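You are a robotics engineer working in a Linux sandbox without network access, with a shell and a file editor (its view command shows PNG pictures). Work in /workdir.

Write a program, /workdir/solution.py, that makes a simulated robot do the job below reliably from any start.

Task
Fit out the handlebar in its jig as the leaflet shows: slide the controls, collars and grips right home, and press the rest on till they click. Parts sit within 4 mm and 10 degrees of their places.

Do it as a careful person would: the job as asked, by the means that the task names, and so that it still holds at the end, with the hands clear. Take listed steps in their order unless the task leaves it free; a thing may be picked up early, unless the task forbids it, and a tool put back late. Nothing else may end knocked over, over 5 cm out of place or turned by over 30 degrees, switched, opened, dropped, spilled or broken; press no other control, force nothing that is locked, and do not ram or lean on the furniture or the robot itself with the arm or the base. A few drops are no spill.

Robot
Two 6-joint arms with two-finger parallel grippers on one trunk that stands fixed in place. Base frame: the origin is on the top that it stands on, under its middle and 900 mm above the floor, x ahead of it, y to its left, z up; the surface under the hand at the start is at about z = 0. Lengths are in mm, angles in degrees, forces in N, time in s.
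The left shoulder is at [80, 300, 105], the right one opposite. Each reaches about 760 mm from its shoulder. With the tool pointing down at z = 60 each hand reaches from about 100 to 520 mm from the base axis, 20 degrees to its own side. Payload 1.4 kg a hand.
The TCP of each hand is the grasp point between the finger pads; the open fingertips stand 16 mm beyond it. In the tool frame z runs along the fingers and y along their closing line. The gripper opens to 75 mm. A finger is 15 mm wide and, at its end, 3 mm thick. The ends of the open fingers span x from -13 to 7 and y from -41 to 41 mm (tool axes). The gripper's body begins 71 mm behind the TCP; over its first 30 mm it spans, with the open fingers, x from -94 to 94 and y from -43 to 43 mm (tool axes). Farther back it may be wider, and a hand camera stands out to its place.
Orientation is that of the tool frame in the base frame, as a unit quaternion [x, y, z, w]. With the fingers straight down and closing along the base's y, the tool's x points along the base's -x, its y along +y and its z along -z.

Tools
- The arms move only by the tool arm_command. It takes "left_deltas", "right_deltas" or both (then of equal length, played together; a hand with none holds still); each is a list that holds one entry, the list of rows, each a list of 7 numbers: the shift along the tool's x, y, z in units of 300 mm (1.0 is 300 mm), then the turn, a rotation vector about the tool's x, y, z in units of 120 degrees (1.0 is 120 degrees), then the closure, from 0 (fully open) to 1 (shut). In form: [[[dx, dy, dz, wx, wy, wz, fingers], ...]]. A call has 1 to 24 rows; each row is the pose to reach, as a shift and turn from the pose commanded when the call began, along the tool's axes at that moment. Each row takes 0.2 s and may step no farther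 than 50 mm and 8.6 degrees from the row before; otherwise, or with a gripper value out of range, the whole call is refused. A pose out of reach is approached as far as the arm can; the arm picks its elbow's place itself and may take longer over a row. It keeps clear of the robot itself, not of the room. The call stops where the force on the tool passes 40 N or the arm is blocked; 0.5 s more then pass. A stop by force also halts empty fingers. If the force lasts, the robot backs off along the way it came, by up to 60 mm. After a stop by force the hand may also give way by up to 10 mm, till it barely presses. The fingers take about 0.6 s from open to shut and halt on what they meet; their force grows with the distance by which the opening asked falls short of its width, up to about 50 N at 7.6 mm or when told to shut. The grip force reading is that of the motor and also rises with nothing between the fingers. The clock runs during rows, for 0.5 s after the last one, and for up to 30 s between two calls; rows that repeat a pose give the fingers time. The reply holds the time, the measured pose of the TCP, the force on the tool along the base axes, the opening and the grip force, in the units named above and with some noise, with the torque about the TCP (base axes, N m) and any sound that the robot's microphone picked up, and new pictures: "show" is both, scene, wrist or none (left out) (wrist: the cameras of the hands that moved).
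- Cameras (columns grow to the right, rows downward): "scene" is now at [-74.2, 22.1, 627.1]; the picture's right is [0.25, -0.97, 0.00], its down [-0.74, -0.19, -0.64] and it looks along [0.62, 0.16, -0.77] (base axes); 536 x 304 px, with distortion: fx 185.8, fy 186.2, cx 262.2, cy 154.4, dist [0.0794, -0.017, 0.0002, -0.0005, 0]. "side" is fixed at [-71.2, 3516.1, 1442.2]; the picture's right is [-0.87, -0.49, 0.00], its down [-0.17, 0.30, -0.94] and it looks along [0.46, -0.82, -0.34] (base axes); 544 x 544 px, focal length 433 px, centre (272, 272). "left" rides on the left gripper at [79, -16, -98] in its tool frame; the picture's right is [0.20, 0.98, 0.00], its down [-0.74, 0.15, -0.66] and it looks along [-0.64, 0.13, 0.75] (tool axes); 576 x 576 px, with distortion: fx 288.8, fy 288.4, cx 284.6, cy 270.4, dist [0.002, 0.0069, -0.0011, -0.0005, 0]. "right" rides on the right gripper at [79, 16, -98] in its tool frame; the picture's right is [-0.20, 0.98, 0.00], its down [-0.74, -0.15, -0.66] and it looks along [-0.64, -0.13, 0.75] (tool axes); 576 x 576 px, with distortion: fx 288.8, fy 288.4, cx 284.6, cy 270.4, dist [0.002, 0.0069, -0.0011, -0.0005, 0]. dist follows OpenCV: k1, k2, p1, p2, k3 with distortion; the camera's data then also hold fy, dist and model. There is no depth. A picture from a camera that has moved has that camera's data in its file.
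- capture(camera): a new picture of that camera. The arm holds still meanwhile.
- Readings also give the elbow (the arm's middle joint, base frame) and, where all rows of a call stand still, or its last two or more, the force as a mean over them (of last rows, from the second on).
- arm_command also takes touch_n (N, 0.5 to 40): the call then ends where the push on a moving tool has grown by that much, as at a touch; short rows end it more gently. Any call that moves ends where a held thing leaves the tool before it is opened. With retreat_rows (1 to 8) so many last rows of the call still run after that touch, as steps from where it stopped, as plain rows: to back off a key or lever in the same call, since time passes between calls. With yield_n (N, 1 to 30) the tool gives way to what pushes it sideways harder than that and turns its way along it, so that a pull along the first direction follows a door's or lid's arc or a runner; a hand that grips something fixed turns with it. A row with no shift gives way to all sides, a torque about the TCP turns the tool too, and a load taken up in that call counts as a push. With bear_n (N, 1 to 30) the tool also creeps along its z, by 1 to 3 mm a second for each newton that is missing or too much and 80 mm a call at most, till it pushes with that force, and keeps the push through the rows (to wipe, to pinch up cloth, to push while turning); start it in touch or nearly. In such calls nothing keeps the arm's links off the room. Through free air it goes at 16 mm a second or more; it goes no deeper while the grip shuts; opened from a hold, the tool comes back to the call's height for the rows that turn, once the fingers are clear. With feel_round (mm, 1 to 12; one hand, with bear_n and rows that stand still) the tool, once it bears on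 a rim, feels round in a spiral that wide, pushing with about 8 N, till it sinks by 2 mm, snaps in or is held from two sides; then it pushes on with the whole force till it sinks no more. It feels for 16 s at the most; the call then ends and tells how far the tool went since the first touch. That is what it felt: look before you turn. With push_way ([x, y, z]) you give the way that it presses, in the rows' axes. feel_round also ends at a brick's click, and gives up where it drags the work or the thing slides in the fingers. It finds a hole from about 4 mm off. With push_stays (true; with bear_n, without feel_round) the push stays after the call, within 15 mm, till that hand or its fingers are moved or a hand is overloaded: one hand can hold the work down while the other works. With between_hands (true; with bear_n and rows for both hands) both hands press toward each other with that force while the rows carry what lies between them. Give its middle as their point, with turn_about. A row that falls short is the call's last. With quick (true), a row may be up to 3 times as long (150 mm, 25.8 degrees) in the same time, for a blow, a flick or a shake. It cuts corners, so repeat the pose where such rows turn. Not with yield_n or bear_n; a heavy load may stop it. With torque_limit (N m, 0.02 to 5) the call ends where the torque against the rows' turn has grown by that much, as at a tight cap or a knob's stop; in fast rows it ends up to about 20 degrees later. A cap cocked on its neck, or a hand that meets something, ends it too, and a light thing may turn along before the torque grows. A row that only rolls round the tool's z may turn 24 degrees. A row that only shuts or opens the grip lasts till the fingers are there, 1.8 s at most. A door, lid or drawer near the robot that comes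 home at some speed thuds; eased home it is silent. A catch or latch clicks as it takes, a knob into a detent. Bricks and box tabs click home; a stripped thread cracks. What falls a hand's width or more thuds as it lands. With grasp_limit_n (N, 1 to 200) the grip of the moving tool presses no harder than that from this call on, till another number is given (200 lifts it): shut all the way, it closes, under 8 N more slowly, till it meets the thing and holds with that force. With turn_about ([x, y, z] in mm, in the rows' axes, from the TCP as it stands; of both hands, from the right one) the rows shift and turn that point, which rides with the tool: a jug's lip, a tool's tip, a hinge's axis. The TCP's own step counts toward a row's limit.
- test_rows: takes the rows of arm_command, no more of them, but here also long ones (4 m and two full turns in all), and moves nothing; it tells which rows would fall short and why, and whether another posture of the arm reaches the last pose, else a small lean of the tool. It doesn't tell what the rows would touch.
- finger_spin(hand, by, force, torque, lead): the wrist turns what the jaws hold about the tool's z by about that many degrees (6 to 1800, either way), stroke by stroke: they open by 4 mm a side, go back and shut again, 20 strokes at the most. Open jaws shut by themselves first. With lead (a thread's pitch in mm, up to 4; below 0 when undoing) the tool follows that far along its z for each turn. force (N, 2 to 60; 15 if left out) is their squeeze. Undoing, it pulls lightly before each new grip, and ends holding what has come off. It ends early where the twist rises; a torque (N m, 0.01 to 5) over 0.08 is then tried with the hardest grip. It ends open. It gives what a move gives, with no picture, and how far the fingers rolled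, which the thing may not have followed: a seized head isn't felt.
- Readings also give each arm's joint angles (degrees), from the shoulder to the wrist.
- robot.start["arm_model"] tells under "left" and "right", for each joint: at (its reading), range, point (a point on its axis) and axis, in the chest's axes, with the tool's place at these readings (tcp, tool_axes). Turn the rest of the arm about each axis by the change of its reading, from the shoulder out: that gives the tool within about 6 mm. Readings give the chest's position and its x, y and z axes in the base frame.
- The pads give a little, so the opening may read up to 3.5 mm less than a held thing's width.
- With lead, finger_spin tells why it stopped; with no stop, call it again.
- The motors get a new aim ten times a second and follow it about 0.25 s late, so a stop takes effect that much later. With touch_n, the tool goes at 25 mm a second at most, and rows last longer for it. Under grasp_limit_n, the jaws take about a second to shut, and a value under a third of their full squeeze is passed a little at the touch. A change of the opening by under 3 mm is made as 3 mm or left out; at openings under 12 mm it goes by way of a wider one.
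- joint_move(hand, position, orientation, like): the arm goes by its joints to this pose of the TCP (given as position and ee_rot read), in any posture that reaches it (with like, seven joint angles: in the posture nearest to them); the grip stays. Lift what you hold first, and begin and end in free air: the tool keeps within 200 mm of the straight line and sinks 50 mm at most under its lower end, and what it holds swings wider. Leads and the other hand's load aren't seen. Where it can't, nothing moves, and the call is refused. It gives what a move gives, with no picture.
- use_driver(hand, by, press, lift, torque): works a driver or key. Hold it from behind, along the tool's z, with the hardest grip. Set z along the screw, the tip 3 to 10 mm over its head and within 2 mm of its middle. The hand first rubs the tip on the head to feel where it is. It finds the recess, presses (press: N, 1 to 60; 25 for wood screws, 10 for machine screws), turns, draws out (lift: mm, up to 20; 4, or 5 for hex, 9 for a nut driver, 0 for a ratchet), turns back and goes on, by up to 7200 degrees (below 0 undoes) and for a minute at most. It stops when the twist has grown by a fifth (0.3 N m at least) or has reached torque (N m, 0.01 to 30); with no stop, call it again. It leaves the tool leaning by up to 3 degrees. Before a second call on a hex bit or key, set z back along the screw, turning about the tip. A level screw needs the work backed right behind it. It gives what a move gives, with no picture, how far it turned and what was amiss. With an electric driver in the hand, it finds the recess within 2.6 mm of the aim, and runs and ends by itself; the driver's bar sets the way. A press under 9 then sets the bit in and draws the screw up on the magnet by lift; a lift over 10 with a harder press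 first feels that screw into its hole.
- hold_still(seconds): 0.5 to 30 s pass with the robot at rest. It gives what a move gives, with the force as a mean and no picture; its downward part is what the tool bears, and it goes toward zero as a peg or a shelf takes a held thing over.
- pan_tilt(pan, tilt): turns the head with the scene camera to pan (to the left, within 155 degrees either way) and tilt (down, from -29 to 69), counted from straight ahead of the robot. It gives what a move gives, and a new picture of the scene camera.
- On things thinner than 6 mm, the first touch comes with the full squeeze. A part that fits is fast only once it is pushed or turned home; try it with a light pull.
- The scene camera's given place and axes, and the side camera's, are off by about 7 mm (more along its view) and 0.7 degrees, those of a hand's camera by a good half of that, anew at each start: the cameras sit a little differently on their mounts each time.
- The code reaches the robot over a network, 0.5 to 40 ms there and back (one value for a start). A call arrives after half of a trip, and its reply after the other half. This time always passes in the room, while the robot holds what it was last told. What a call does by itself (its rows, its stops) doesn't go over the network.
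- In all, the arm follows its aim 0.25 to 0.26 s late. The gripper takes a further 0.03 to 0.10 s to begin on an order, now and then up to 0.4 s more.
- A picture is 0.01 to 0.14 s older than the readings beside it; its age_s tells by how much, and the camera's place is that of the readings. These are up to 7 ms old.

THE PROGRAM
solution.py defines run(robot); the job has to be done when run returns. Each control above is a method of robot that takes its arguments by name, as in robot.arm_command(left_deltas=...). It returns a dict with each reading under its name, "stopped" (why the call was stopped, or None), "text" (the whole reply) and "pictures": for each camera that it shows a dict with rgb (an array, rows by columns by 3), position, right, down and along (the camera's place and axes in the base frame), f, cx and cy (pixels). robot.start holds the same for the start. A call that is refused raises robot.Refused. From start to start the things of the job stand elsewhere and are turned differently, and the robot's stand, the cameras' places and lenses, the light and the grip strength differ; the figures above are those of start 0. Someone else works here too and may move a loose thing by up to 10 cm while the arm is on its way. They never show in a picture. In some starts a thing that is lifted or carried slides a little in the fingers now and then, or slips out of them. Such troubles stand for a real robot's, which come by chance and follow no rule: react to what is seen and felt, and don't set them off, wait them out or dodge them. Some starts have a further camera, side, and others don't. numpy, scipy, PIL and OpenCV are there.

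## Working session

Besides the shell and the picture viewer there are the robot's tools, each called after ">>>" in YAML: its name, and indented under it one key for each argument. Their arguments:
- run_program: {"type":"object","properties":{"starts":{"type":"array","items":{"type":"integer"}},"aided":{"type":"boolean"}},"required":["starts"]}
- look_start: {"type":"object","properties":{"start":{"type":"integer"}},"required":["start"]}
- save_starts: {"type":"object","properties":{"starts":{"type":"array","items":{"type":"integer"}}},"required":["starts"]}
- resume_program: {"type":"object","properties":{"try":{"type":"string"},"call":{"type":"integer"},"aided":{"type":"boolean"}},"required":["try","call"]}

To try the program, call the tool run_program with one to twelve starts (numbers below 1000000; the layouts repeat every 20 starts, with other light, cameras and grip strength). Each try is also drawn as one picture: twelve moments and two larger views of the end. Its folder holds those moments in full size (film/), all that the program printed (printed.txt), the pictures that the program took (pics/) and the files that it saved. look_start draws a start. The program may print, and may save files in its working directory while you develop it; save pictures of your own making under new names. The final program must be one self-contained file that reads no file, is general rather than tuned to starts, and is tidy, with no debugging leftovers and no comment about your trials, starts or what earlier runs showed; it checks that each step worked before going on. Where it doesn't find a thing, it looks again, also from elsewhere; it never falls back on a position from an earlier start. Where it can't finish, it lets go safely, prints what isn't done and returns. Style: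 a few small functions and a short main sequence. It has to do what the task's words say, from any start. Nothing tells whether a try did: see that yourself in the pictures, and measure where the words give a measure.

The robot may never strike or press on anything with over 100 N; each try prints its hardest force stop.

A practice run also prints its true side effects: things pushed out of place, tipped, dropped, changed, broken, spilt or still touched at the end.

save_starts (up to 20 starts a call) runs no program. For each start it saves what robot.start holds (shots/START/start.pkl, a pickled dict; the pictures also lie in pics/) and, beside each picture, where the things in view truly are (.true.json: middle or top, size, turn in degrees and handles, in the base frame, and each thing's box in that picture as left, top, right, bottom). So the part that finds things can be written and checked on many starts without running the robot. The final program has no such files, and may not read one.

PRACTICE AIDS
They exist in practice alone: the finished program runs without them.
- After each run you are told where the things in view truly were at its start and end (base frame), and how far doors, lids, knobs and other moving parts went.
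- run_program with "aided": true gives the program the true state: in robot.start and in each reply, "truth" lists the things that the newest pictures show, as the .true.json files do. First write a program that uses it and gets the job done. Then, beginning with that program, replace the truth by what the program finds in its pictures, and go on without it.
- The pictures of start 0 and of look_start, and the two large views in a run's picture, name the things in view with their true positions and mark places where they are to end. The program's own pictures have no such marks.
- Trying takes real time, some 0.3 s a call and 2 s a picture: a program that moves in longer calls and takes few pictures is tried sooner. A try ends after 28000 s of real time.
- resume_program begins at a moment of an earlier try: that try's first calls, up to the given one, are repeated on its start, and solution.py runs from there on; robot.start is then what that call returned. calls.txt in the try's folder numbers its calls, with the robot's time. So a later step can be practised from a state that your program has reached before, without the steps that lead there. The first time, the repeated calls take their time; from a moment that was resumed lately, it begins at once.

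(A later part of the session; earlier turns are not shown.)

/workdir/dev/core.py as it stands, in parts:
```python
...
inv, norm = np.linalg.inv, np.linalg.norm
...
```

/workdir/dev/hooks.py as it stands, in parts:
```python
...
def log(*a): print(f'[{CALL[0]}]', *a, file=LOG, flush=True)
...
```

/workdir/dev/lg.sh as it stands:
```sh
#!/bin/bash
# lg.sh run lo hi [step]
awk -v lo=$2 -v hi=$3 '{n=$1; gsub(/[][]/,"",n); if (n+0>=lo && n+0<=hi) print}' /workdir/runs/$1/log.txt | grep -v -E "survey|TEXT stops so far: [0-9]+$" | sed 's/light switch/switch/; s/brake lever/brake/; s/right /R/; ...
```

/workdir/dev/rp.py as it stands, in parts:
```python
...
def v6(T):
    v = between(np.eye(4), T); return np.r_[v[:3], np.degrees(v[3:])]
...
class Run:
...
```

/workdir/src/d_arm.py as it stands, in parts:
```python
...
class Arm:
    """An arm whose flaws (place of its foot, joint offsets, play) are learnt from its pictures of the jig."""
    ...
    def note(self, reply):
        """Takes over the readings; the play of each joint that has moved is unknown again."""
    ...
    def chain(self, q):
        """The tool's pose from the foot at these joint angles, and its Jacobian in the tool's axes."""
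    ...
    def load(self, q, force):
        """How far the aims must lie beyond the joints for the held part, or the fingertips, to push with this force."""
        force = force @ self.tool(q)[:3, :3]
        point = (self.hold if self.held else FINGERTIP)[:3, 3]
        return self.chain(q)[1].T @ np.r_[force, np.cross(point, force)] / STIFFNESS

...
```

```bash
cd /workdir && export OMP_NUM_THREADS=1 OPENBLAS_NUM_THREADS=1; W=200 dev/lg.sh 012_start22 0 175 | grep -v ">>" | cut -c1-175 | head -90
```

```text
[20] found switch [-0.6 0.7] -3
[20] found bell [0.9 0.6] 1
[20] found throttle [-1.6 0.9] 0
[20] found Rcollar [-0.6 0.1] -1
[20] found Lcollar [-0.2 0.1] -1
[20] found Rgrip [-1. 0.8] 0
[20] found Lgrip [0.6 0.1] 0
[20] found Rend cap [-0.8 -0.5] 0
[20] found Lend cap [0.1 0.5] -1
[20] found display [-1. 0.2] 0
[20] found cover [-0.2 0.1] 0
[20] found key [-0.1 0.3] -30
[20] found Rsignal [-0.2 -0.1] 0
[20] found Lsignal [-0.8 0.5] -15
[20] found brake [-0.3 0.1] 0
[20] found lamp [-1.5 0.4] 0
[20] PLAN display Lt 42.1 lean 20 [-90, -90] 49.6
[22] seen display q 83 rel [121.8 89. -94.2 0. 0.2 0.1] tcp [-2.8 5.8 49.2] f [-3. 0.5 -0.8] op 62.0 d [0.2 -1. 0.4] -90 t 0
[24] seen display q 66 rel [121.8 88.1 -93.9 0. -0.1 -0.6] tcp [-0.4 5.1 36.3] f [-0.9 0.4 1.7] op 62.0 d [0.2 -0.1 0. ] -90 t 0
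[26] UNSEEN display q 0 rel [121.8 88.1 -93.9 0. -0.1 -0.6] tcp [0.8 4.1 24.9] f [-0.1 0.2 2.1] op 62.0 d [0.2 -0.1 0. ] -90 t 0
[26] SETBACK in pick the display is not where it was
[26] SETBACK the display is not where it was
[31] seen display q 80 rel [121.8 88.3 -94.5 1.6 0.7 -0.1] tcp [-0.7 7.7 59. ] f [-0.5 -0.7 -2.3] op 57.0 d [0.1 -0.1 0.7] -90 t 0
[32] PLAN cover Rt 94.1 lean 20 [0, 0] 53.8
[34] seen cover q 96 rel [48.5 -351. -94.7 -0.5 0. 0.3] tcp [-5. 6.5 52.7] f [0.3 -1.1 0.7] op 66.0 d [3.5 4.9 1.5] -90 t 0
[36] seen cover q 94 rel [48.4 -352.9 -95.2 -0.5 -0.1 0.2] tcp [-5. 0. 38.1] f [0. 1.5 1.7] op 66.0 d [3.6 6.8 1.9] -90 t 0
[38] seen cover q 90 rel [48.5 -351.4 -94.7 -0.5 -0.1 0.5] tcp [-4. -0.1 22.2] f [0.4 0.1 1.9] op 66.0 d [3.5 5.3 1.5] -90 t 0
[41] held cover q 89 89 rel [47.6 -353.3 -68.9 -1.1 0.1 0.2] tcp [-4.3 -0.1 22.4] f [-0.2 0.3 -3.1] op 53.2 d [2.4 7.2 0.7] -90 t 0
[43] held cover q j73 90 88 rel [-5.3 -1.2 27.7 0.7 0.2 -0.3] tcp [-4. -0.2 22.2] f [0.8 2.3 1.7] op 53.2 d [0.3 0.3 0. ] -90 t 1
[45] held cover q j74 89 89 rel [-1.6 4. 6.5 -0.2 0.2 -0. ] tcp [-4. -0.1 22.1] f [0. 0.3 1.9] op 53.2 d [-0.4 -0. -0.7] -90 t 0
[47] held cover q j75 88 88 rel [0.2 1.7 5.7 -0.3 0.2 0.2] tcp [-3.9 -0.1 22.1] f [0.6 1.3 -0.4] op 53.2 d [-0.2 0.2 0.1] -89 t 0
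[49] held cover q j71 87 87 rel [0.2 -0.2 5.1 -0.6 0. 0.1] tcp [-3.9 -0.1 22.1] f [1.5 2.1 -0.6] op 53.2 d [-0.2 0.1 -0.3] -90 t 0
[52] held cover q j69 91 90 rel [0. -0.5 2. 0. 0.3 -0.4] tcp [-4. -0.1 22.1] f [0.2 1.3 0. ] op 53.2 d [-0.1 -0.5 -0.3] -90 t 0
[52] WAY cover by_eye 0 True 2.0
[55] TEXT heard: snap F [0.9, 0.2, -0.2] [-1.3, -2.0, 15.8]
[58] held cover q j66 92 93 rel [0.2 -0. 0.4 -0.3 0.2 -0.2] tcp [-4.2 -0.1 22.3] f [-1.2 0.7 0.8] op 53.2 d [-0.2 -0. 0.4] -90 t 0
[61] seen cover q j78 98 rel [0. 0. 0.5 -0.2 0.3 0. ] tcp [-7.6 -4.1 67. ] f [-0.6 -4.9 -2.2] op 61.2 d [-0.1 -0.1 0.3] -90 t 0
[61] PLAN key Rt 153.6 lean 20 [0, 0] 13.8
[63] seen key q 74 rel [143.7 -246.6 -94.4 -0.1 -0. 7.6] tcp [0.9 2.7 55.1] f [0.1 0.4 1.4] op 26.2 d [6.3 2.6 1. ] -90 t 0
[65] seen key q 62 rel [144.1 -246.9 -94.5 -0. -0. -0. ] tcp [-5.6 -0.5 36.3] f [2.2 2. 0.2] op 26.2 d [5.9 2.9 1.1] -90 t 0
[67] seen key q 71 rel [142.7 -245.9 -95.2 -0.1 -0. 0.1] tcp [-3.1 -1.2 24.9] f [-0.2 0.2 1.8] op 26.2 d [7.3 1.9 1.8] -90 t 0
[69] seen key q 67 rel [142.7 -245.1 -94.7 -0. 0. 0.1] tcp [-4.6 -1.7 23.1] f [2.3 1.4 0. ] op 26.2 d [7.3 1.1 1.3] -90 t 0
[73] held key q 47 61 rel [144.1 -246.3 -70.4 2.5 11.5 0. ] tcp [-11.6 0.6 23.5] f [0.2 0. -1.1] op 12.2 d [3.5 1.5 3.3] -90 t 1
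[75] held key q j70 48 71 rel [3.7 -2.1 26.7 -0.8 -10.5 -0.4] tcp [-9.9 0.2 26.6] f [1. 2.2 1.7] op 12.2 d [-2.5 -0.9 1.2] -90 t 11
[77] held key q j71 74 73 rel [-2.1 2.6 6.9 -0.1 -0.3 -0.3] tcp [-9.8 0.8 26.7] f [-1.9 -4.5 -2.7] op 12.0 d [-1.9 -0.6 1.7] -89 t 2
[79] held key q j71 87 86 rel [-1.2 0.7 5.2 -1. -0.2 0. ] tcp [-9.8 0.6 26.5] f [0.5 1.9 0.4] op 12.0 d [-1.8 -0.8 1.4] -89 t 2
[81] held key q j71 78 84 rel [-0.4 -1.7 5.4 -0.8 0.2 -0.1] tcp [-9.5 0.6 26.4] f [0.2 1.1 -0.5] op 12.0 d [-1.6 -0.4 1.2] -89 t 2
[83] held key q j71 81 81 rel [-0.5 0.3 7.9 -0.2 0.2 -0. ] tcp [-9.4 0.6 26.3] f [-0.2 1.4 1.3] op 12.0 d [-1.5 -0.4 0.7] -89 t 1
[85] TEXT the Rtool went since the first touch: [0.0, -0.8, -1.2] | heard: snap | stopped in row 2 (right hand): it sank and bears again, or is held from two sides; the comman
[86] held key q j70 81 53 rel [1.9 0.8 -0.2 2.1 -1.3 0.6] tcp [-9.5 0.3 26.2] f [1.1 -0.4 0.9] op 12.2 d [-1.8 -0.6 0.9] -88 t 1
[86] WAY key by_feel 0 True -0.2
[89] held key q j71 65 56 rel [1.9 0.7 -0.2 -0.2 -0.3 -0.3] tcp [-9.5 0.1 26.1] f [0.2 2.3 3.4] op 12.2 d [-1.9 -0.8 0.8] -89 t 1
[92] seen key q j75 88 rel [0.2 0.6 0.8 -0.4 -1.2 -0. ] tcp [-8.6 -3.2 66.7] f [-0.7 -4.5 -4.2] op 20.2 d [-0. -0.6 -0.2] -89 t 0
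[93] PLAN lamp Lt 223.2 lean 10 [-90, -90] 32
[95] seen lamp q 78 rel [60.4 196.4 -77.9 -0. 0.2 -0.2] tcp [1. 3.9 42.3] f [0. 0.4 1.4] op 44.0 d [1.6 0.6 1. ] -90 t 0
[97] seen lamp q 77 rel [61.2 197.5 -78.9 -0.1 0.1 0.5] tcp [0.1 1.1 28.1] f [0.4 0.9 1.6] op 44.0 d [0.8 -0.5 2. ] -90 t 0
[99] seen lamp q 81 rel [61.2 197.1 -78.3 -0.1 0.2 0.2] tcp [1.1 2. 11.9] f [-1.1 -0.7 1. ] op 44.0 d [0.8 -0.1 1.4] -90 t 0
[101] seen lamp q 78 rel [60.6 197.3 -78.3 -0.1 0.2 0.2] tcp [0.8 2. 10.4] f [-0.7 0.1 0.8] op 44.0 d [1.4 -0.3 1.4] -90 t 0
[104] held lamp q 83 85 rel [60.2 197.3 -53. -0.7 1.8 -0.1] tcp [0.6 1.8 9.3] f [-0.1 -0.3 -2.1] op 32.0 d [0.7 -0.3 0.1] -90 t 1
[106] held lamp q j63 88 87 rel [-5.6 3.8 21.4 -0.2 0.1 -0.3] tcp [0.6 1.7 9.3] f [-2.6 2.1 -0.1] op 32.0 d [0.6 0.2 0.7] -90 t 1
[106] corner [-1 -1 0]
[108] held lamp q j67 89 89 rel [2. -6.6 14.4 5.6 -7.3 -0.5] tcp [0.6 1.6 9.3] f [-0.1 0.4 1.6] op 32.0 d [0.9 -0.4 -0.5] -90 t 10
[110] held lamp q j68 89 89 rel [0.7 -2.3 11.3 6.8 -7.1 0.4] tcp [0.6 1.7 9.3] f [-0.2 -0.4 -0.1] op 32.0 d [1.2 0.3 -0.3] -89 t 11
[112] held lamp q j62 91 91 rel [-1.3 0.2 7.3 7.4 -6.5 -0.1] tcp [0.6 1.7 9.4] f [0.1 -0.1 0.6] op 32.0 d [1.2 -0.2 -0.3] -89 t 11
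[114] held lamp q j65 84 83 rel [-1.4 -0.5 7.7 7.4 -6.5 -0. ] tcp [0.6 1.7 9.3] f [0.3 -0.9 -0.1] op 32.0 d [1.3 0.5 -0.7] -89 t 11
[117] held lamp q j68 82 84 rel [-2.7 -2.8 3.4 7.8 -6.7 0.3] tcp [0.6 1.7 9.3] f [1.8 2. 0.6] op 32.0 d [0.6 -0.2 -0.4] -89 t 11
[119] held lamp q j57 81 84 rel [-0.9 -0.8 1.9 0.4 -0.3 -0.4] tcp [0.7 1.7 9.2] f [1.3 -1.1 3.9] op 32.0 d [0.9 -1.2 0.2] -90 t 1
[119] WAY lamp by_tilt 0 True 1.9
[122] TEXT heard: snap F [4.2, -0.2, 15.7] [0.0, -0.7, 0.5]
[125] held lamp q j61 81 84 rel [-0.2 -0. 0.9 -0.5 0.3 -0.3] tcp [0.6 1.6 9.1] f [-1.4 0.9 -1.3] op 32.0 d [0.2 0. 0.2] -90 t 0
[128] seen lamp q j57 88 rel [0.1 -0.6 -0. 0.7 0.7 0. ] tcp [1.6 3.3 52.3] f [-4. 2.3 -2. ] op 39.0 d [0.9 0.6 1.1] -90 t 0
[129] PLAN Rsignal right t 298.0 lean 10 [0, 0] 19.4
[131] seen Rsignal q j99 100 rel [19.6 -170.2 -77.4 0. -0. -0.7] tcp [-5.8 -8. 54. ] f [-1.6 -1.6 0.3] op 31.2 d [-0.4 0.2 0.3] -90 t 0
[133] seen Rsignal q 95 rel [18. -170.4 -77.1 0. -0.1 -0.4] tcp [2.7 3.2 41.6] f [0.7 0. 2.1] op 31.2 d [1.2 0.5 0.1] -90 t 0
[135] UNSEEN Rsignal q 0 rel [18. -170.4 -77.1 0. -0.1 -0.4] tcp [-1.5 1.4 26.5] f [1.7 -1.1 1.7] op 31.2 d [1.2 0.5 0.1] -90 t 0
[135] SETBACK in pick the Rsignal is not where it was
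[135] SETBACK the Rsignal is not where it was
[140] seen Rsignal q j98 100 rel [18.9 -169.9 -75.6 0.9 -0.3 -0.3] tcp [-3.4 1.9 61.9] f [-0.8 -0.4 -2.1] op 26.2 d [0.4 0.1 -1.4] -90 t 0
[140] PLAN Lsignal Rt 317.5 lean 20 [90, 90] 19.4
[142] seen Lsignal q 78 rel [71.9 -256.9 -77.8 -0. -0.1 3.5] tcp [-0.1 1.5 54.9] f [-4.4 -0.6 -1.3] op 31.2 d [-0.6 2.9 0.7] -90 t 0
[144] seen Lsignal q 62 rel [71.1 -256.5 -78.3 0. -0. -0.1] tcp [1.8 -3.7 42.4] f [-0.9 0.4 1.7] op 31.2 d [0.1 2.5 1.3] -90 t 0
[146] seen Lsignal q 74 rel [70.3 -257.4 -78.8 -0. -0.1 0.1] tcp [-0.5 -4.7 23.5] f [-1.5 -0.3 0.6] op 31.2 d [0.9 3.4 1.8] -90 t 0
[149] held Lsignal q 62 94 rel [68.4 -254.6 -55.9 4. 0. -0.2] tcp [0. -7.1 26.2] f [0.8 -0.1 -1.7] op 18.5 d [-0.2 0.4 2.1] -91 t 1
[151] held Lsignal q j70 88 83 rel [1.9 2.8 24.2 2.9 -1.1 1.2] tcp [-0. -7.3 26.3] f [-0.9 -1.1 1. ] op 18.5 d [0.5 -2.2 1.9] -90 t 2
[153] held Lsignal q j66 73 70 rel [2.8 -2.5 8.1 0.1 -0.5 -1.5] tcp [-0. -7.2 26.5] f [-2.3 -4.1 -2.8] op 18.5 d [0.5 -2.5 1.9] -92 t 5
[155] held Lsignal q j70 73 62 rel [5. 3.6 4.4 0.5 -1. -0.6] tcp [0.1 -7.2 26.5] f [-0.6 -0.5 0.1] op 18.5 d [-0.6 -2.5 1.6] -91 t 4
[157] held Lsignal q j63 86 87 rel [-0. -1.1 3.5 -0.3 0.1 -0.3] tcp [0. -7.3 26.3] f [3.5 4.6 2.8] op 18.5 d [0.2 -1.9 1.5] -91 t 4
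[159] held Lsignal q j72 77 77 rel [-0. 1.3 4.3 0. -0.2 0.1] tcp [0. -7.3 26.2] f [-1.4 -1.6 -1.6] op 18.5 d [0.3 -2.3 0.7] -91 t 4
[161] TEXT the Rtool went since the first touch: [-0.2, -0.1, -0.9] F [0.2, -0.5, 0.8] [-0.2, -3.0, 8.3]
[162] held Lsignal q j55 92 86 rel [0.2 3.8 -0.8 5.1 -2. -0.2] tcp [0. -7.2 26.3] f [-0.5 -4. 8. ] op 18.5 d [0.4 -1.9 2. ] -92 t 2
```

```bash
cd /workdir && export OMP_NUM_THREADS=1 OPENBLAS_NUM_THREADS=1; cat > dev/jq.py <<'EOF'
# jq.py run side lo hi : joint-space view of calls
import pickle,sys,numpy as np
np.set_printoptions(precision=2,suppress=True,linewidth=220,floatmode='fixed')
rec=pickle.load(open(f'/workdir/runs/{sys.argv[1]}/rec.pkl','rb'))['rec']; side=sys.argv[2]; J=[0,1,3,4,5,6]
for i in range(int(sys.argv[3]),int(sys.argv[4])+1):
    n,k,r=rec[i-1]
    if side+'_deltas' not in k: continue
    q=np.array(r[side+'_joint angles'])[J]; q0=np.array(rec[i-2][2][side+'_joint angles'])[J]
    aim,sag=np.degrees(rec[i][2]['aims'][side]); aim0,sag0=np.degrees(r['aims'][side])
    f=lambda v:' '.join('%5.2f'%x for x in v)
    print(i,'%2d'%len(k[side+'_deltas'][0]),'P' if k.get('show') else ' ','dq',f(q-q0),'| aim-q',f(aim-q),'| sag',f(sag),'|',r[side+'_force'])
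EOF
python dev/jq.py 012_start22 right 42 53; python dev/jq.py 012_start22 left 105 115;  python dev/jq.py 012_start22 right 150 160
```

```text
42 21   dq 59.40 43.80 -72.10 38.00 15.00 58.60 | aim-q  0.12  0.90 -1.28  0.03  1.08  0.55 | sag -0.02  1.43 -1.43  0.56  0.16 -0.01 | [0.9, 1.4, 0.7]
43  2 P dq  0.00  0.00  0.00  0.00  0.00  0.00 | aim-q  0.12  0.90 -1.28  0.03  1.08  0.55 | sag -0.02  1.43 -1.43  0.56  0.16 -0.01 | [0.8, 2.3, 1.7]
44 10   dq -0.30  1.70  2.50 -3.20  0.20 -0.50 | aim-q -0.41  1.28  0.49 -0.65  1.08 -0.99 | sag -0.07  0.38 -0.53  0.22  0.25 -0.17 | [0.2, 1.0, 0.8]
45  2 P dq  0.00  0.00  0.00  0.00  0.00 -0.10 | aim-q -0.41  1.28  0.49 -0.65  1.08 -0.89 | sag -0.07  0.38 -0.53  0.22  0.25 -0.17 | [0.0, 0.3, 1.9]
46 20   dq -0.40 -0.50  0.80 -0.60  0.00 -0.60 | aim-q -0.06 -0.19 -0.29  0.46  0.27 -0.05 | sag -0.07 -0.02 -0.41  0.34  0.26 -0.11 | [0.1, 1.4, 0.7]
47  2 P dq  0.00  0.00  0.10  0.00  0.00  0.00 | aim-q -0.06 -0.19 -0.39  0.46  0.27 -0.05 | sag -0.07 -0.02 -0.41  0.34  0.26 -0.11 | [0.6, 1.3, -0.4]
48 18   dq  0.00 -0.10  0.20  0.20  0.20  0.10 | aim-q -0.11 -0.62 -0.32  0.25  0.12 -0.11 | sag -0.09 -0.45 -0.37  0.29  0.19 -0.11 | [0.2, 0.8, 0.9]
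49  2 P dq  0.00  0.00  0.00  0.00  0.00  0.00 | aim-q -0.11 -0.62 -0.32  0.25  0.12 -0.11 | sag -0.09 -0.45 -0.37  0.29  0.19 -0.11 | [1.5, 2.1, -0.6]
50  2   dq  0.00 -0.10  0.30 -0.30 -0.10  0.20 | aim-q -0.45 -2.15  1.53 -1.26 -0.66  0.41 | sag -0.09 -0.45 -0.37  0.29  0.19 -0.11 | [0.4, 5.7, 1.4]
51 18   dq -0.20 -0.90  1.90 -1.60 -0.40  0.00 | aim-q  0.04  0.14 -0.14  0.56  0.35 -0.23 | sag -0.09 -0.45 -0.37  0.29  0.19 -0.11 | [-0.8, 0.9, 0.2]
52  2 P dq  0.00  0.00  0.00  0.00  0.00  0.00 | aim-q  0.04  0.14 -0.14  0.56  0.35 -0.23 | sag -0.09 -0.45 -0.37  0.29  0.19 -0.11 | [0.2, 1.3, 0.0]
53  5   dq  0.20  0.00  0.20  0.00  0.00 -0.10 | aim-q  0.13  0.08  2.21 -0.35  0.60 -0.98 | sag -0.09 -0.45 -0.37  0.29  0.19 -0.11 | [1.5, 3.7, 6.4]
105 14   dq 35.00  1.90 -19.70 11.00  3.20 35.00 | aim-q  0.13  0.97 -0.67 -0.77  0.74  1.10 | sag -0.02  0.53 -1.35 -0.23 -0.04  0.39 | [-1.8, 2.4, -1.8]
106  2 P dq  0.00  0.00  0.00  0.00  0.10  0.00 | aim-q  0.13  0.97 -0.67 -0.77  0.64  1.10 | sag -0.02  0.53 -1.35 -0.23 -0.04  0.39 | [-2.6, 2.1, -0.1]
107  6   dq  5.00  1.70  0.40 -3.20 10.00  3.90 | aim-q  0.18  1.05  0.80 -0.78  1.16  1.21 | sag -0.07  0.28 -0.22 -0.15  0.24  0.47 | [0.0, 0.4, 1.3]
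108  2 P dq  0.10  0.00  0.00  0.00  0.00  0.00 | aim-q  0.08  1.05  0.80 -0.78  1.16  1.21 | sag -0.07  0.28 -0.22 -0.15  0.24  0.47 | [-0.1, 0.4, 1.6]
109 19   dq -0.10  0.10  0.70  0.30  0.80  0.60 | aim-q -0.03 -0.04  0.27 -0.23  0.02  0.30 | sag -0.05  0.12  0.10 -0.19  0.13  0.39 | [0.2, -0.5, -0.8]
110  2 P dq  0.00  0.00  0.00  0.00  0.00  0.00 | aim-q -0.03 -0.04  0.27 -0.23  0.02  0.30 | sag -0.05  0.12  0.10 -0.19  0.13  0.39 | [-0.2, -0.4, -0.1]
111 17   dq -0.10  0.00  0.90 -0.10  0.00 -0.30 | aim-q  0.01 -0.26 -0.22 -0.14 -0.03  0.32 | sag -0.02 -0.09 -0.06 -0.16  0.05  0.35 | [0.2, -0.3, -0.9]
112  2 P dq  0.00  0.00  0.00  0.00  0.00  0.00 | aim-q  0.01 -0.26 -0.22 -0.14 -0.03  0.32 | sag -0.02 -0.09 -0.06 -0.16  0.05  0.35 | [0.1, -0.1, 0.6]
113 18   dq  0.10 -0.10  0.00 -0.20  0.00  0.10 | aim-q -0.12 -0.34 -0.43  0.08  0.00  0.35 | sag -0.07 -0.22 -0.26 -0.04  0.03  0.35 | [-0.4, -0.2, -1.1]
114  2 P dq  0.00  0.00  0.00  0.00  0.00  0.00 | aim-q -0.12 -0.34 -0.43  0.08  0.00  0.35 | sag -0.07 -0.22 -0.26 -0.04  0.03  0.35 | [0.3, -0.9, -0.1]
115  4   dq -0.10 -0.20  1.10 -1.30 -0.30 -0.10 | aim-q -0.34 -1.26  1.23 -1.11 -0.74 -0.27 | sag -0.07 -0.22 -0.26 -0.04  0.03  0.35 | [2.3, -3.2, 2.9]
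150 19   dq 34.60 35.90 -76.00 31.60  8.20 33.40 | aim-q  0.62  2.06 -2.63  1.95  0.20  0.80 | sag  0.18  0.60 -1.43  1.08  0.77  1.27 | [-0.3, -1.5, -0.8]
151  2 P dq  0.00  0.00  0.00  0.00  0.00  0.00 | aim-q  0.62  2.06 -2.63  1.95  0.20  0.80 | sag  0.18  0.60 -1.43  1.08  0.77  1.27 | [-0.9, -1.1, 1.0]
152  6   dq  0.00  1.50  1.00  0.10  1.60  2.40 | aim-q  0.78  2.53 -3.95  2.00  0.90  0.89 | sag  0.33  1.05 -1.43  1.19  0.32  0.41 | [-2.5, -4.3, -1.6]
153  2 P dq  0.00  0.00  0.00  0.00  0.00  0.00 | aim-q  0.78  2.53 -3.95  2.00  0.90  0.89 | sag  0.33  1.05 -1.43  1.19  0.32  0.41 | [-2.3, -4.1, -2.8]
154 19   dq  0.30  1.60 -2.30  0.10  0.00 -0.80 | aim-q  0.31  0.15 -0.75  1.90 -0.30  0.08 | sag  0.32  0.32 -0.92  1.43 -0.12  0.25 | [0.2, -1.3, 0.1]
155  2 P dq  0.00  0.00  0.00  0.00  0.00  0.00 | aim-q  0.31  0.15 -0.75  1.90 -0.30  0.08 | sag  0.32  0.32 -0.92  1.43 -0.12  0.25 | [-0.6, -0.5, 0.1]
156 19   dq -0.10 -1.50  3.10 -0.50 -0.50 -0.20 | aim-q  0.43  0.79 -3.25  2.40 -0.38  0.03 | sag  0.37  0.61 -1.43  1.43 -0.25  0.14 | [3.5, 4.8, 2.7]
157  2 P dq  0.00  0.00  0.00  0.00  0.00  0.00 | aim-q  0.43  0.79 -3.25  2.40 -0.38  0.03 | sag  0.37  0.61 -1.43  1.43 -0.25  0.14 | [3.5, 4.6, 2.8]
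158 19   dq  0.20  0.80 -1.60  0.60 -0.10  0.00 | aim-q  0.21  0.39 -2.32  1.80 -0.28 -0.09 | sag  0.29  0.50 -1.43  1.43 -0.26  0.02 | [-0.7, -2.4, -1.0]
159  2 P dq  0.00  0.00  0.00  0.00  0.00  0.00 | aim-q  0.21  0.39 -2.32  1.80 -0.28 -0.09 | sag  0.29  0.50 -1.43  1.43 -0.26  0.02 | [-1.4, -1.6, -1.6]
160  4   dq -0.10 -0.10  0.20 -0.10 -0.10  0.00 | aim-q -0.04 -1.40  0.58  0.27 -1.03  0.36 | sag  0.29  0.50 -1.43  1.43 -0.26  0.02 | [0.6, 1.0, -0.4]
```

```bash
cd /workdir && export OMP_NUM_THREADS=1 OPENBLAS_NUM_THREADS=1; cat > dev/t24.py <<'EOF'
import sys; sys.argv=['x']; exec(open('/workdir/dev/rp.py').read().split("if __name__")[0]); np.set_printoptions(precision=2)
class robot: start=pickle.load(open('shots/2/start.pkl','rb'))
for n in (22,):
    R=Run(f'012_start{n}')
    for side in ('left','right'):
        arm=Arm(robot,side); E=[]
        for name,k,r in R.rec:
            arm.note(r); E.append(v6(inv(arm.foot@arm.chain(arm.q)[0])@arm.read))
        E=np.array(E); print(side,'mean',E.mean(0),'sd',E.std(0),'max',abs(E).max(0))
EOF
python dev/t24.py
python - <<'EOF'
import re,glob,numpy as np,collections
np.set_printoptions(precision=1,suppress=True,linewidth=200)
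D=collections.defaultdict(list)
for f in sorted(glob.glob('/workdir/runs/012_start*/log.txt')):
    cur=collections.defaultdict(list)
    for l in open(f):
        m=re.match(r'\[\d+\] held (.*?) q (j\d+.*?) rel \[(.*?)\] tcp \[(.*?)\].*true-est \[(.*?)\]',l)
        if m:
            rel,tcp,d=[np.array(x.split(),float) for x in m.groups()[2:]]
            if np.linalg.norm(rel[:3])<35: cur[m[1]].append(np.r_[d,tcp])
    for k,v in cur.items(): D[k].append((f[-10:-8],len(v),np.median(v,0)))
for k,v in D.items():
    print(k)
    for a in v: print('  ',*a)
EOF
```

```text
left mean [-0.01 -0.11  0.02  0.01  0.01  0.02] sd [0.23 0.2  0.17 0.06 0.06 0.07] max [0.6  0.49 0.49 0.17 0.18 0.16]
right mean [ 0.04  0.06  0.04 -0.    0.   -0.  ] sd [0.25 0.2  0.22 0.06 0.06 0.05] max [0.72 0.67 0.6  0.15 0.18 0.16]
cover
   20 17 [-0.1 -0.1 -0.2 -0.2 -5.  22.6]
   21 13 [-0.2 -0.5  0.4 -4.9 -0.3 22.6]
   22 6 [-0.2  0.1 -0.1 -4.  -0.1 22.1]
   23 28 [ 0.2  0.8 -0.9 -4.   0.  21.5]
   24 33 [ 0.1  0.2  0.  -4.   0.  22.3]
   25 6 [ 0.3 -0.2  0.  -4.7 -0.1 23.2]
   26 8 [ 0.2  0.2 -0.2 -4.3  0.  24.6]
   27 7 [ 0.2 -0.1 -0.1 -4.8 -0.1 22.8]
   28 7 [ 0.2  1.  -0.3 -4.5  0.  22.4]
   29 8 [ 0.1  0.8 -0.3 -5.  -0.1 22.7]
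   30 8 [-0.1  0.1 -0.2 -4.9 -0.1 21.1]
   31 5 [ 0.  -0.1 -0.3 -4.5  0.  22.6]
key
   20 34 [-1.6  0.1  1.  -9.1  0.2 19.1]
   21 28 [  2.3  -1.   -0.3 -11.9   0.1  20.1]
   22 7 [-1.8 -0.6  1.2 -9.5  0.6 26.4]
   24 8 [-0.2  1.  -0.3 -1.7  0.1 23.9]
   25 5 [-2.1 -0.3  0.9 -6.7  0.2 25.4]
   28 5 [ -0.6   1.1   0.7 -13.    0.4  24.7]
   29 5 [-1.1  1.7  0.7 -6.4 -0.3 27.3]
   30 5 [-0.3  0.7 -0.1 -4.8  0.1 26.7]
lamp
   20 6 [ 0.8  1.   0.1  0.5  1.1 11.2]
   22 8 [ 0.9 -0.1 -0.3  0.6  1.7  9.3]
   23 5 [ 0.7  0.5 -0.3  0.6  1.  10.3]
   27 5 [ 1.   0.   0.   0.5  1.9 12.2]
   28 18 [ 0.5  0.3 -0.1  0.5  4.6 10.1]
   29 7 [ 0.5  0.8 -0.3  0.7  2.9  8.2]
right signal
   20 7 [-1.9 -2.1  3.1 -5.8 -7.  27.3]
   25 19 [-0.8 -0.4  2.6 -1.  -0.7 26.5]
   28 2 [ 0.6  0.6 -0.6  0.2 -1.1 27.2]
   29 14 [-0.6  0.1  1.6 -1.1  0.5 26.2]
   30 7 [-1.1  0.2  2.2 -0.5  0.4 26.8]
left signal
   20 1 [-0.4 -1.5  0.6 -0.1 -9.4 25.1]
   22 7 [ 0.4 -2.2  1.9  0.  -7.2 26.3]
   23 8 [-1.3 -1.6  1.2 -5.  -7.2 28.5]
   25 8 [-0.3 -2.5  1.9 -0.6 -7.9 28.8]
   27 17 [-1.4 -2.4  2.  -1.  -4.6 27.7]
   29 2 [-1.3 -2.1  2.6 -0.2 -7.8 27.6]
display
   23 5 [ 0.2 -0.2 -0.8 -0.1  1.  25.3]
   25 8 [ 0.2 -0.9 -1.4  0.   7.7 23.1]
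   26 5 [-0.1  0.2 -0.3  0.1  7.  23.1]
   28 19 [ 0.2  0.6 -0.5  0.   6.6 23.8]
   29 6 [ 0.7 -0.3 -0.9 -3.8  0.4 30.9]
   30 8 [ 0.2 -0.1 -0.9  0.   5.6 24.6]
   31 6 [ 0.1  0.1 -0.2  0.1  1.2 24.5]
```

```bash
cd /workdir; ls; ls src dev; wc -l src/*.py dev/*.py
```

```text
__pycache__
dev
mk.sh
pics
runs
shots
solution.py
src
start0
dev:
ba.py
ba1.pkl
ba2.pkl
ba3.pkl
cam1.pkl
cam2.pkl
cams3.pkl
core.py
crop.py
dry.py
e1.py
e2.py
e3.py
e4.py
e5.py
e6.py
ex1.py
ex2.py
ex3.py
ex4.py
fing.pkl
fing.py
hooks.py
jl.py
jq.py
lg.sh
lib0.py
m0.png
m1.png
model0.py
model1.py
montage.py
o.png
o2.png
rp.py
s0_left.png
s0_right.png
s0_scene.png
s10_left.png
s10_right.png
s10_scene.png
s11_left.png
s11_right.png
s11_scene.png
s12_left.png
s12_right.png
s12_scene.png
s13_left.png
s13_right.png
s13_scene.png
s14_left.png
s14_right.png
s14_scene.png
s15_left.png
s15_right.png
s15_scene.png
s16_left.png
s16_right.png
s16_scene.png
s17_left.png
s17_right.png
s17_scene.png
s18_left.png
s18_right.png
s18_scene.png
s19_left.png
s19_right.png
s19_scene.png
s1_left.png
s1_right.png
s1_scene.png
s2_left.png
s2_right.png
s2_scene.png
s3_left.png
s3_right.png
s3_scene.png
s4_left.png
s4_right.png
s4_scene.png
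s5_left.png
s5_right.png
s5_scene.png
s6_left.png
s6_right.png
s6_scene.png
s7_left.png
s7_right.png
s7_scene.png
s8_left.png
s8_right.png
s8_scene.png
s9_left.png
s9_right.png
s9_scene.png
sim.py
src_v1
sv
t1.py
t10.py
t11.py
t12.py
t13.py
t14.py
t15.py
t16.py
t17.py
t18.py
t19.py
t2.py
t20.py
t21.py
t22.py
t23.py
t24.py
t3.py
t4.py
t5.py
t6.py
t7.py
t8.py
t9.py
tools.py
view.py
vis.py

src:
a_geometry.py
b_things.py
c_picture.py
d_arm.py
e_looking.py
f_job.py
   176 src/a_geometry.py
   140 src/b_things.py
   105 src/c_picture.py
   189 src/d_arm.py
   128 src/e_looking.py
   206 src/f_job.py
    46 dev/ba.py
   944 dev/core.py
    29 dev/crop.py
    15 dev/dry.py
    19 dev/e1.py
    31 dev/e2.py
    53 dev/e3.py
    13 dev/e4.py
    60 dev/e5.py
    11 dev/e6.py
    11 dev/ex1.py
    30 dev/ex2.py
    28 dev/ex3.py
    15 dev/ex4.py
    49 dev/fing.py
    74 dev/hooks.py
    18 dev/jl.py
    11 dev/jq.py
    71 dev/lib0.py
    16 dev/model0.py
    52 dev/model1.py
    11 dev/montage.py
    36 dev/rp.py
    30 dev/sim.py
    10 dev/t1.py
    22 dev/t10.py
    20 dev/t11.py
     9 dev/t12.py
     8 dev/t13.py
    23 dev/t14.py
    24 dev/t15.py
    27 dev/t16.py
    13 dev/t17.py
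    25 dev/t18.py
    18 dev/t19.py
    31 dev/t2.py
    33 dev/t20.py
    42 dev/t21.py
    10 dev/t22.py
    10 dev/t23.py
     9 dev/t24.py
     9 dev/t3.py
    22 dev/t4.py
    10 dev/t5.py
    28 dev/t6.py
    26 dev/t7.py
    16 dev/t8.py
    12 dev/t9.py
    61 dev/tools.py
    16 dev/view.py
   105 dev/vis.py
  3256 total
```

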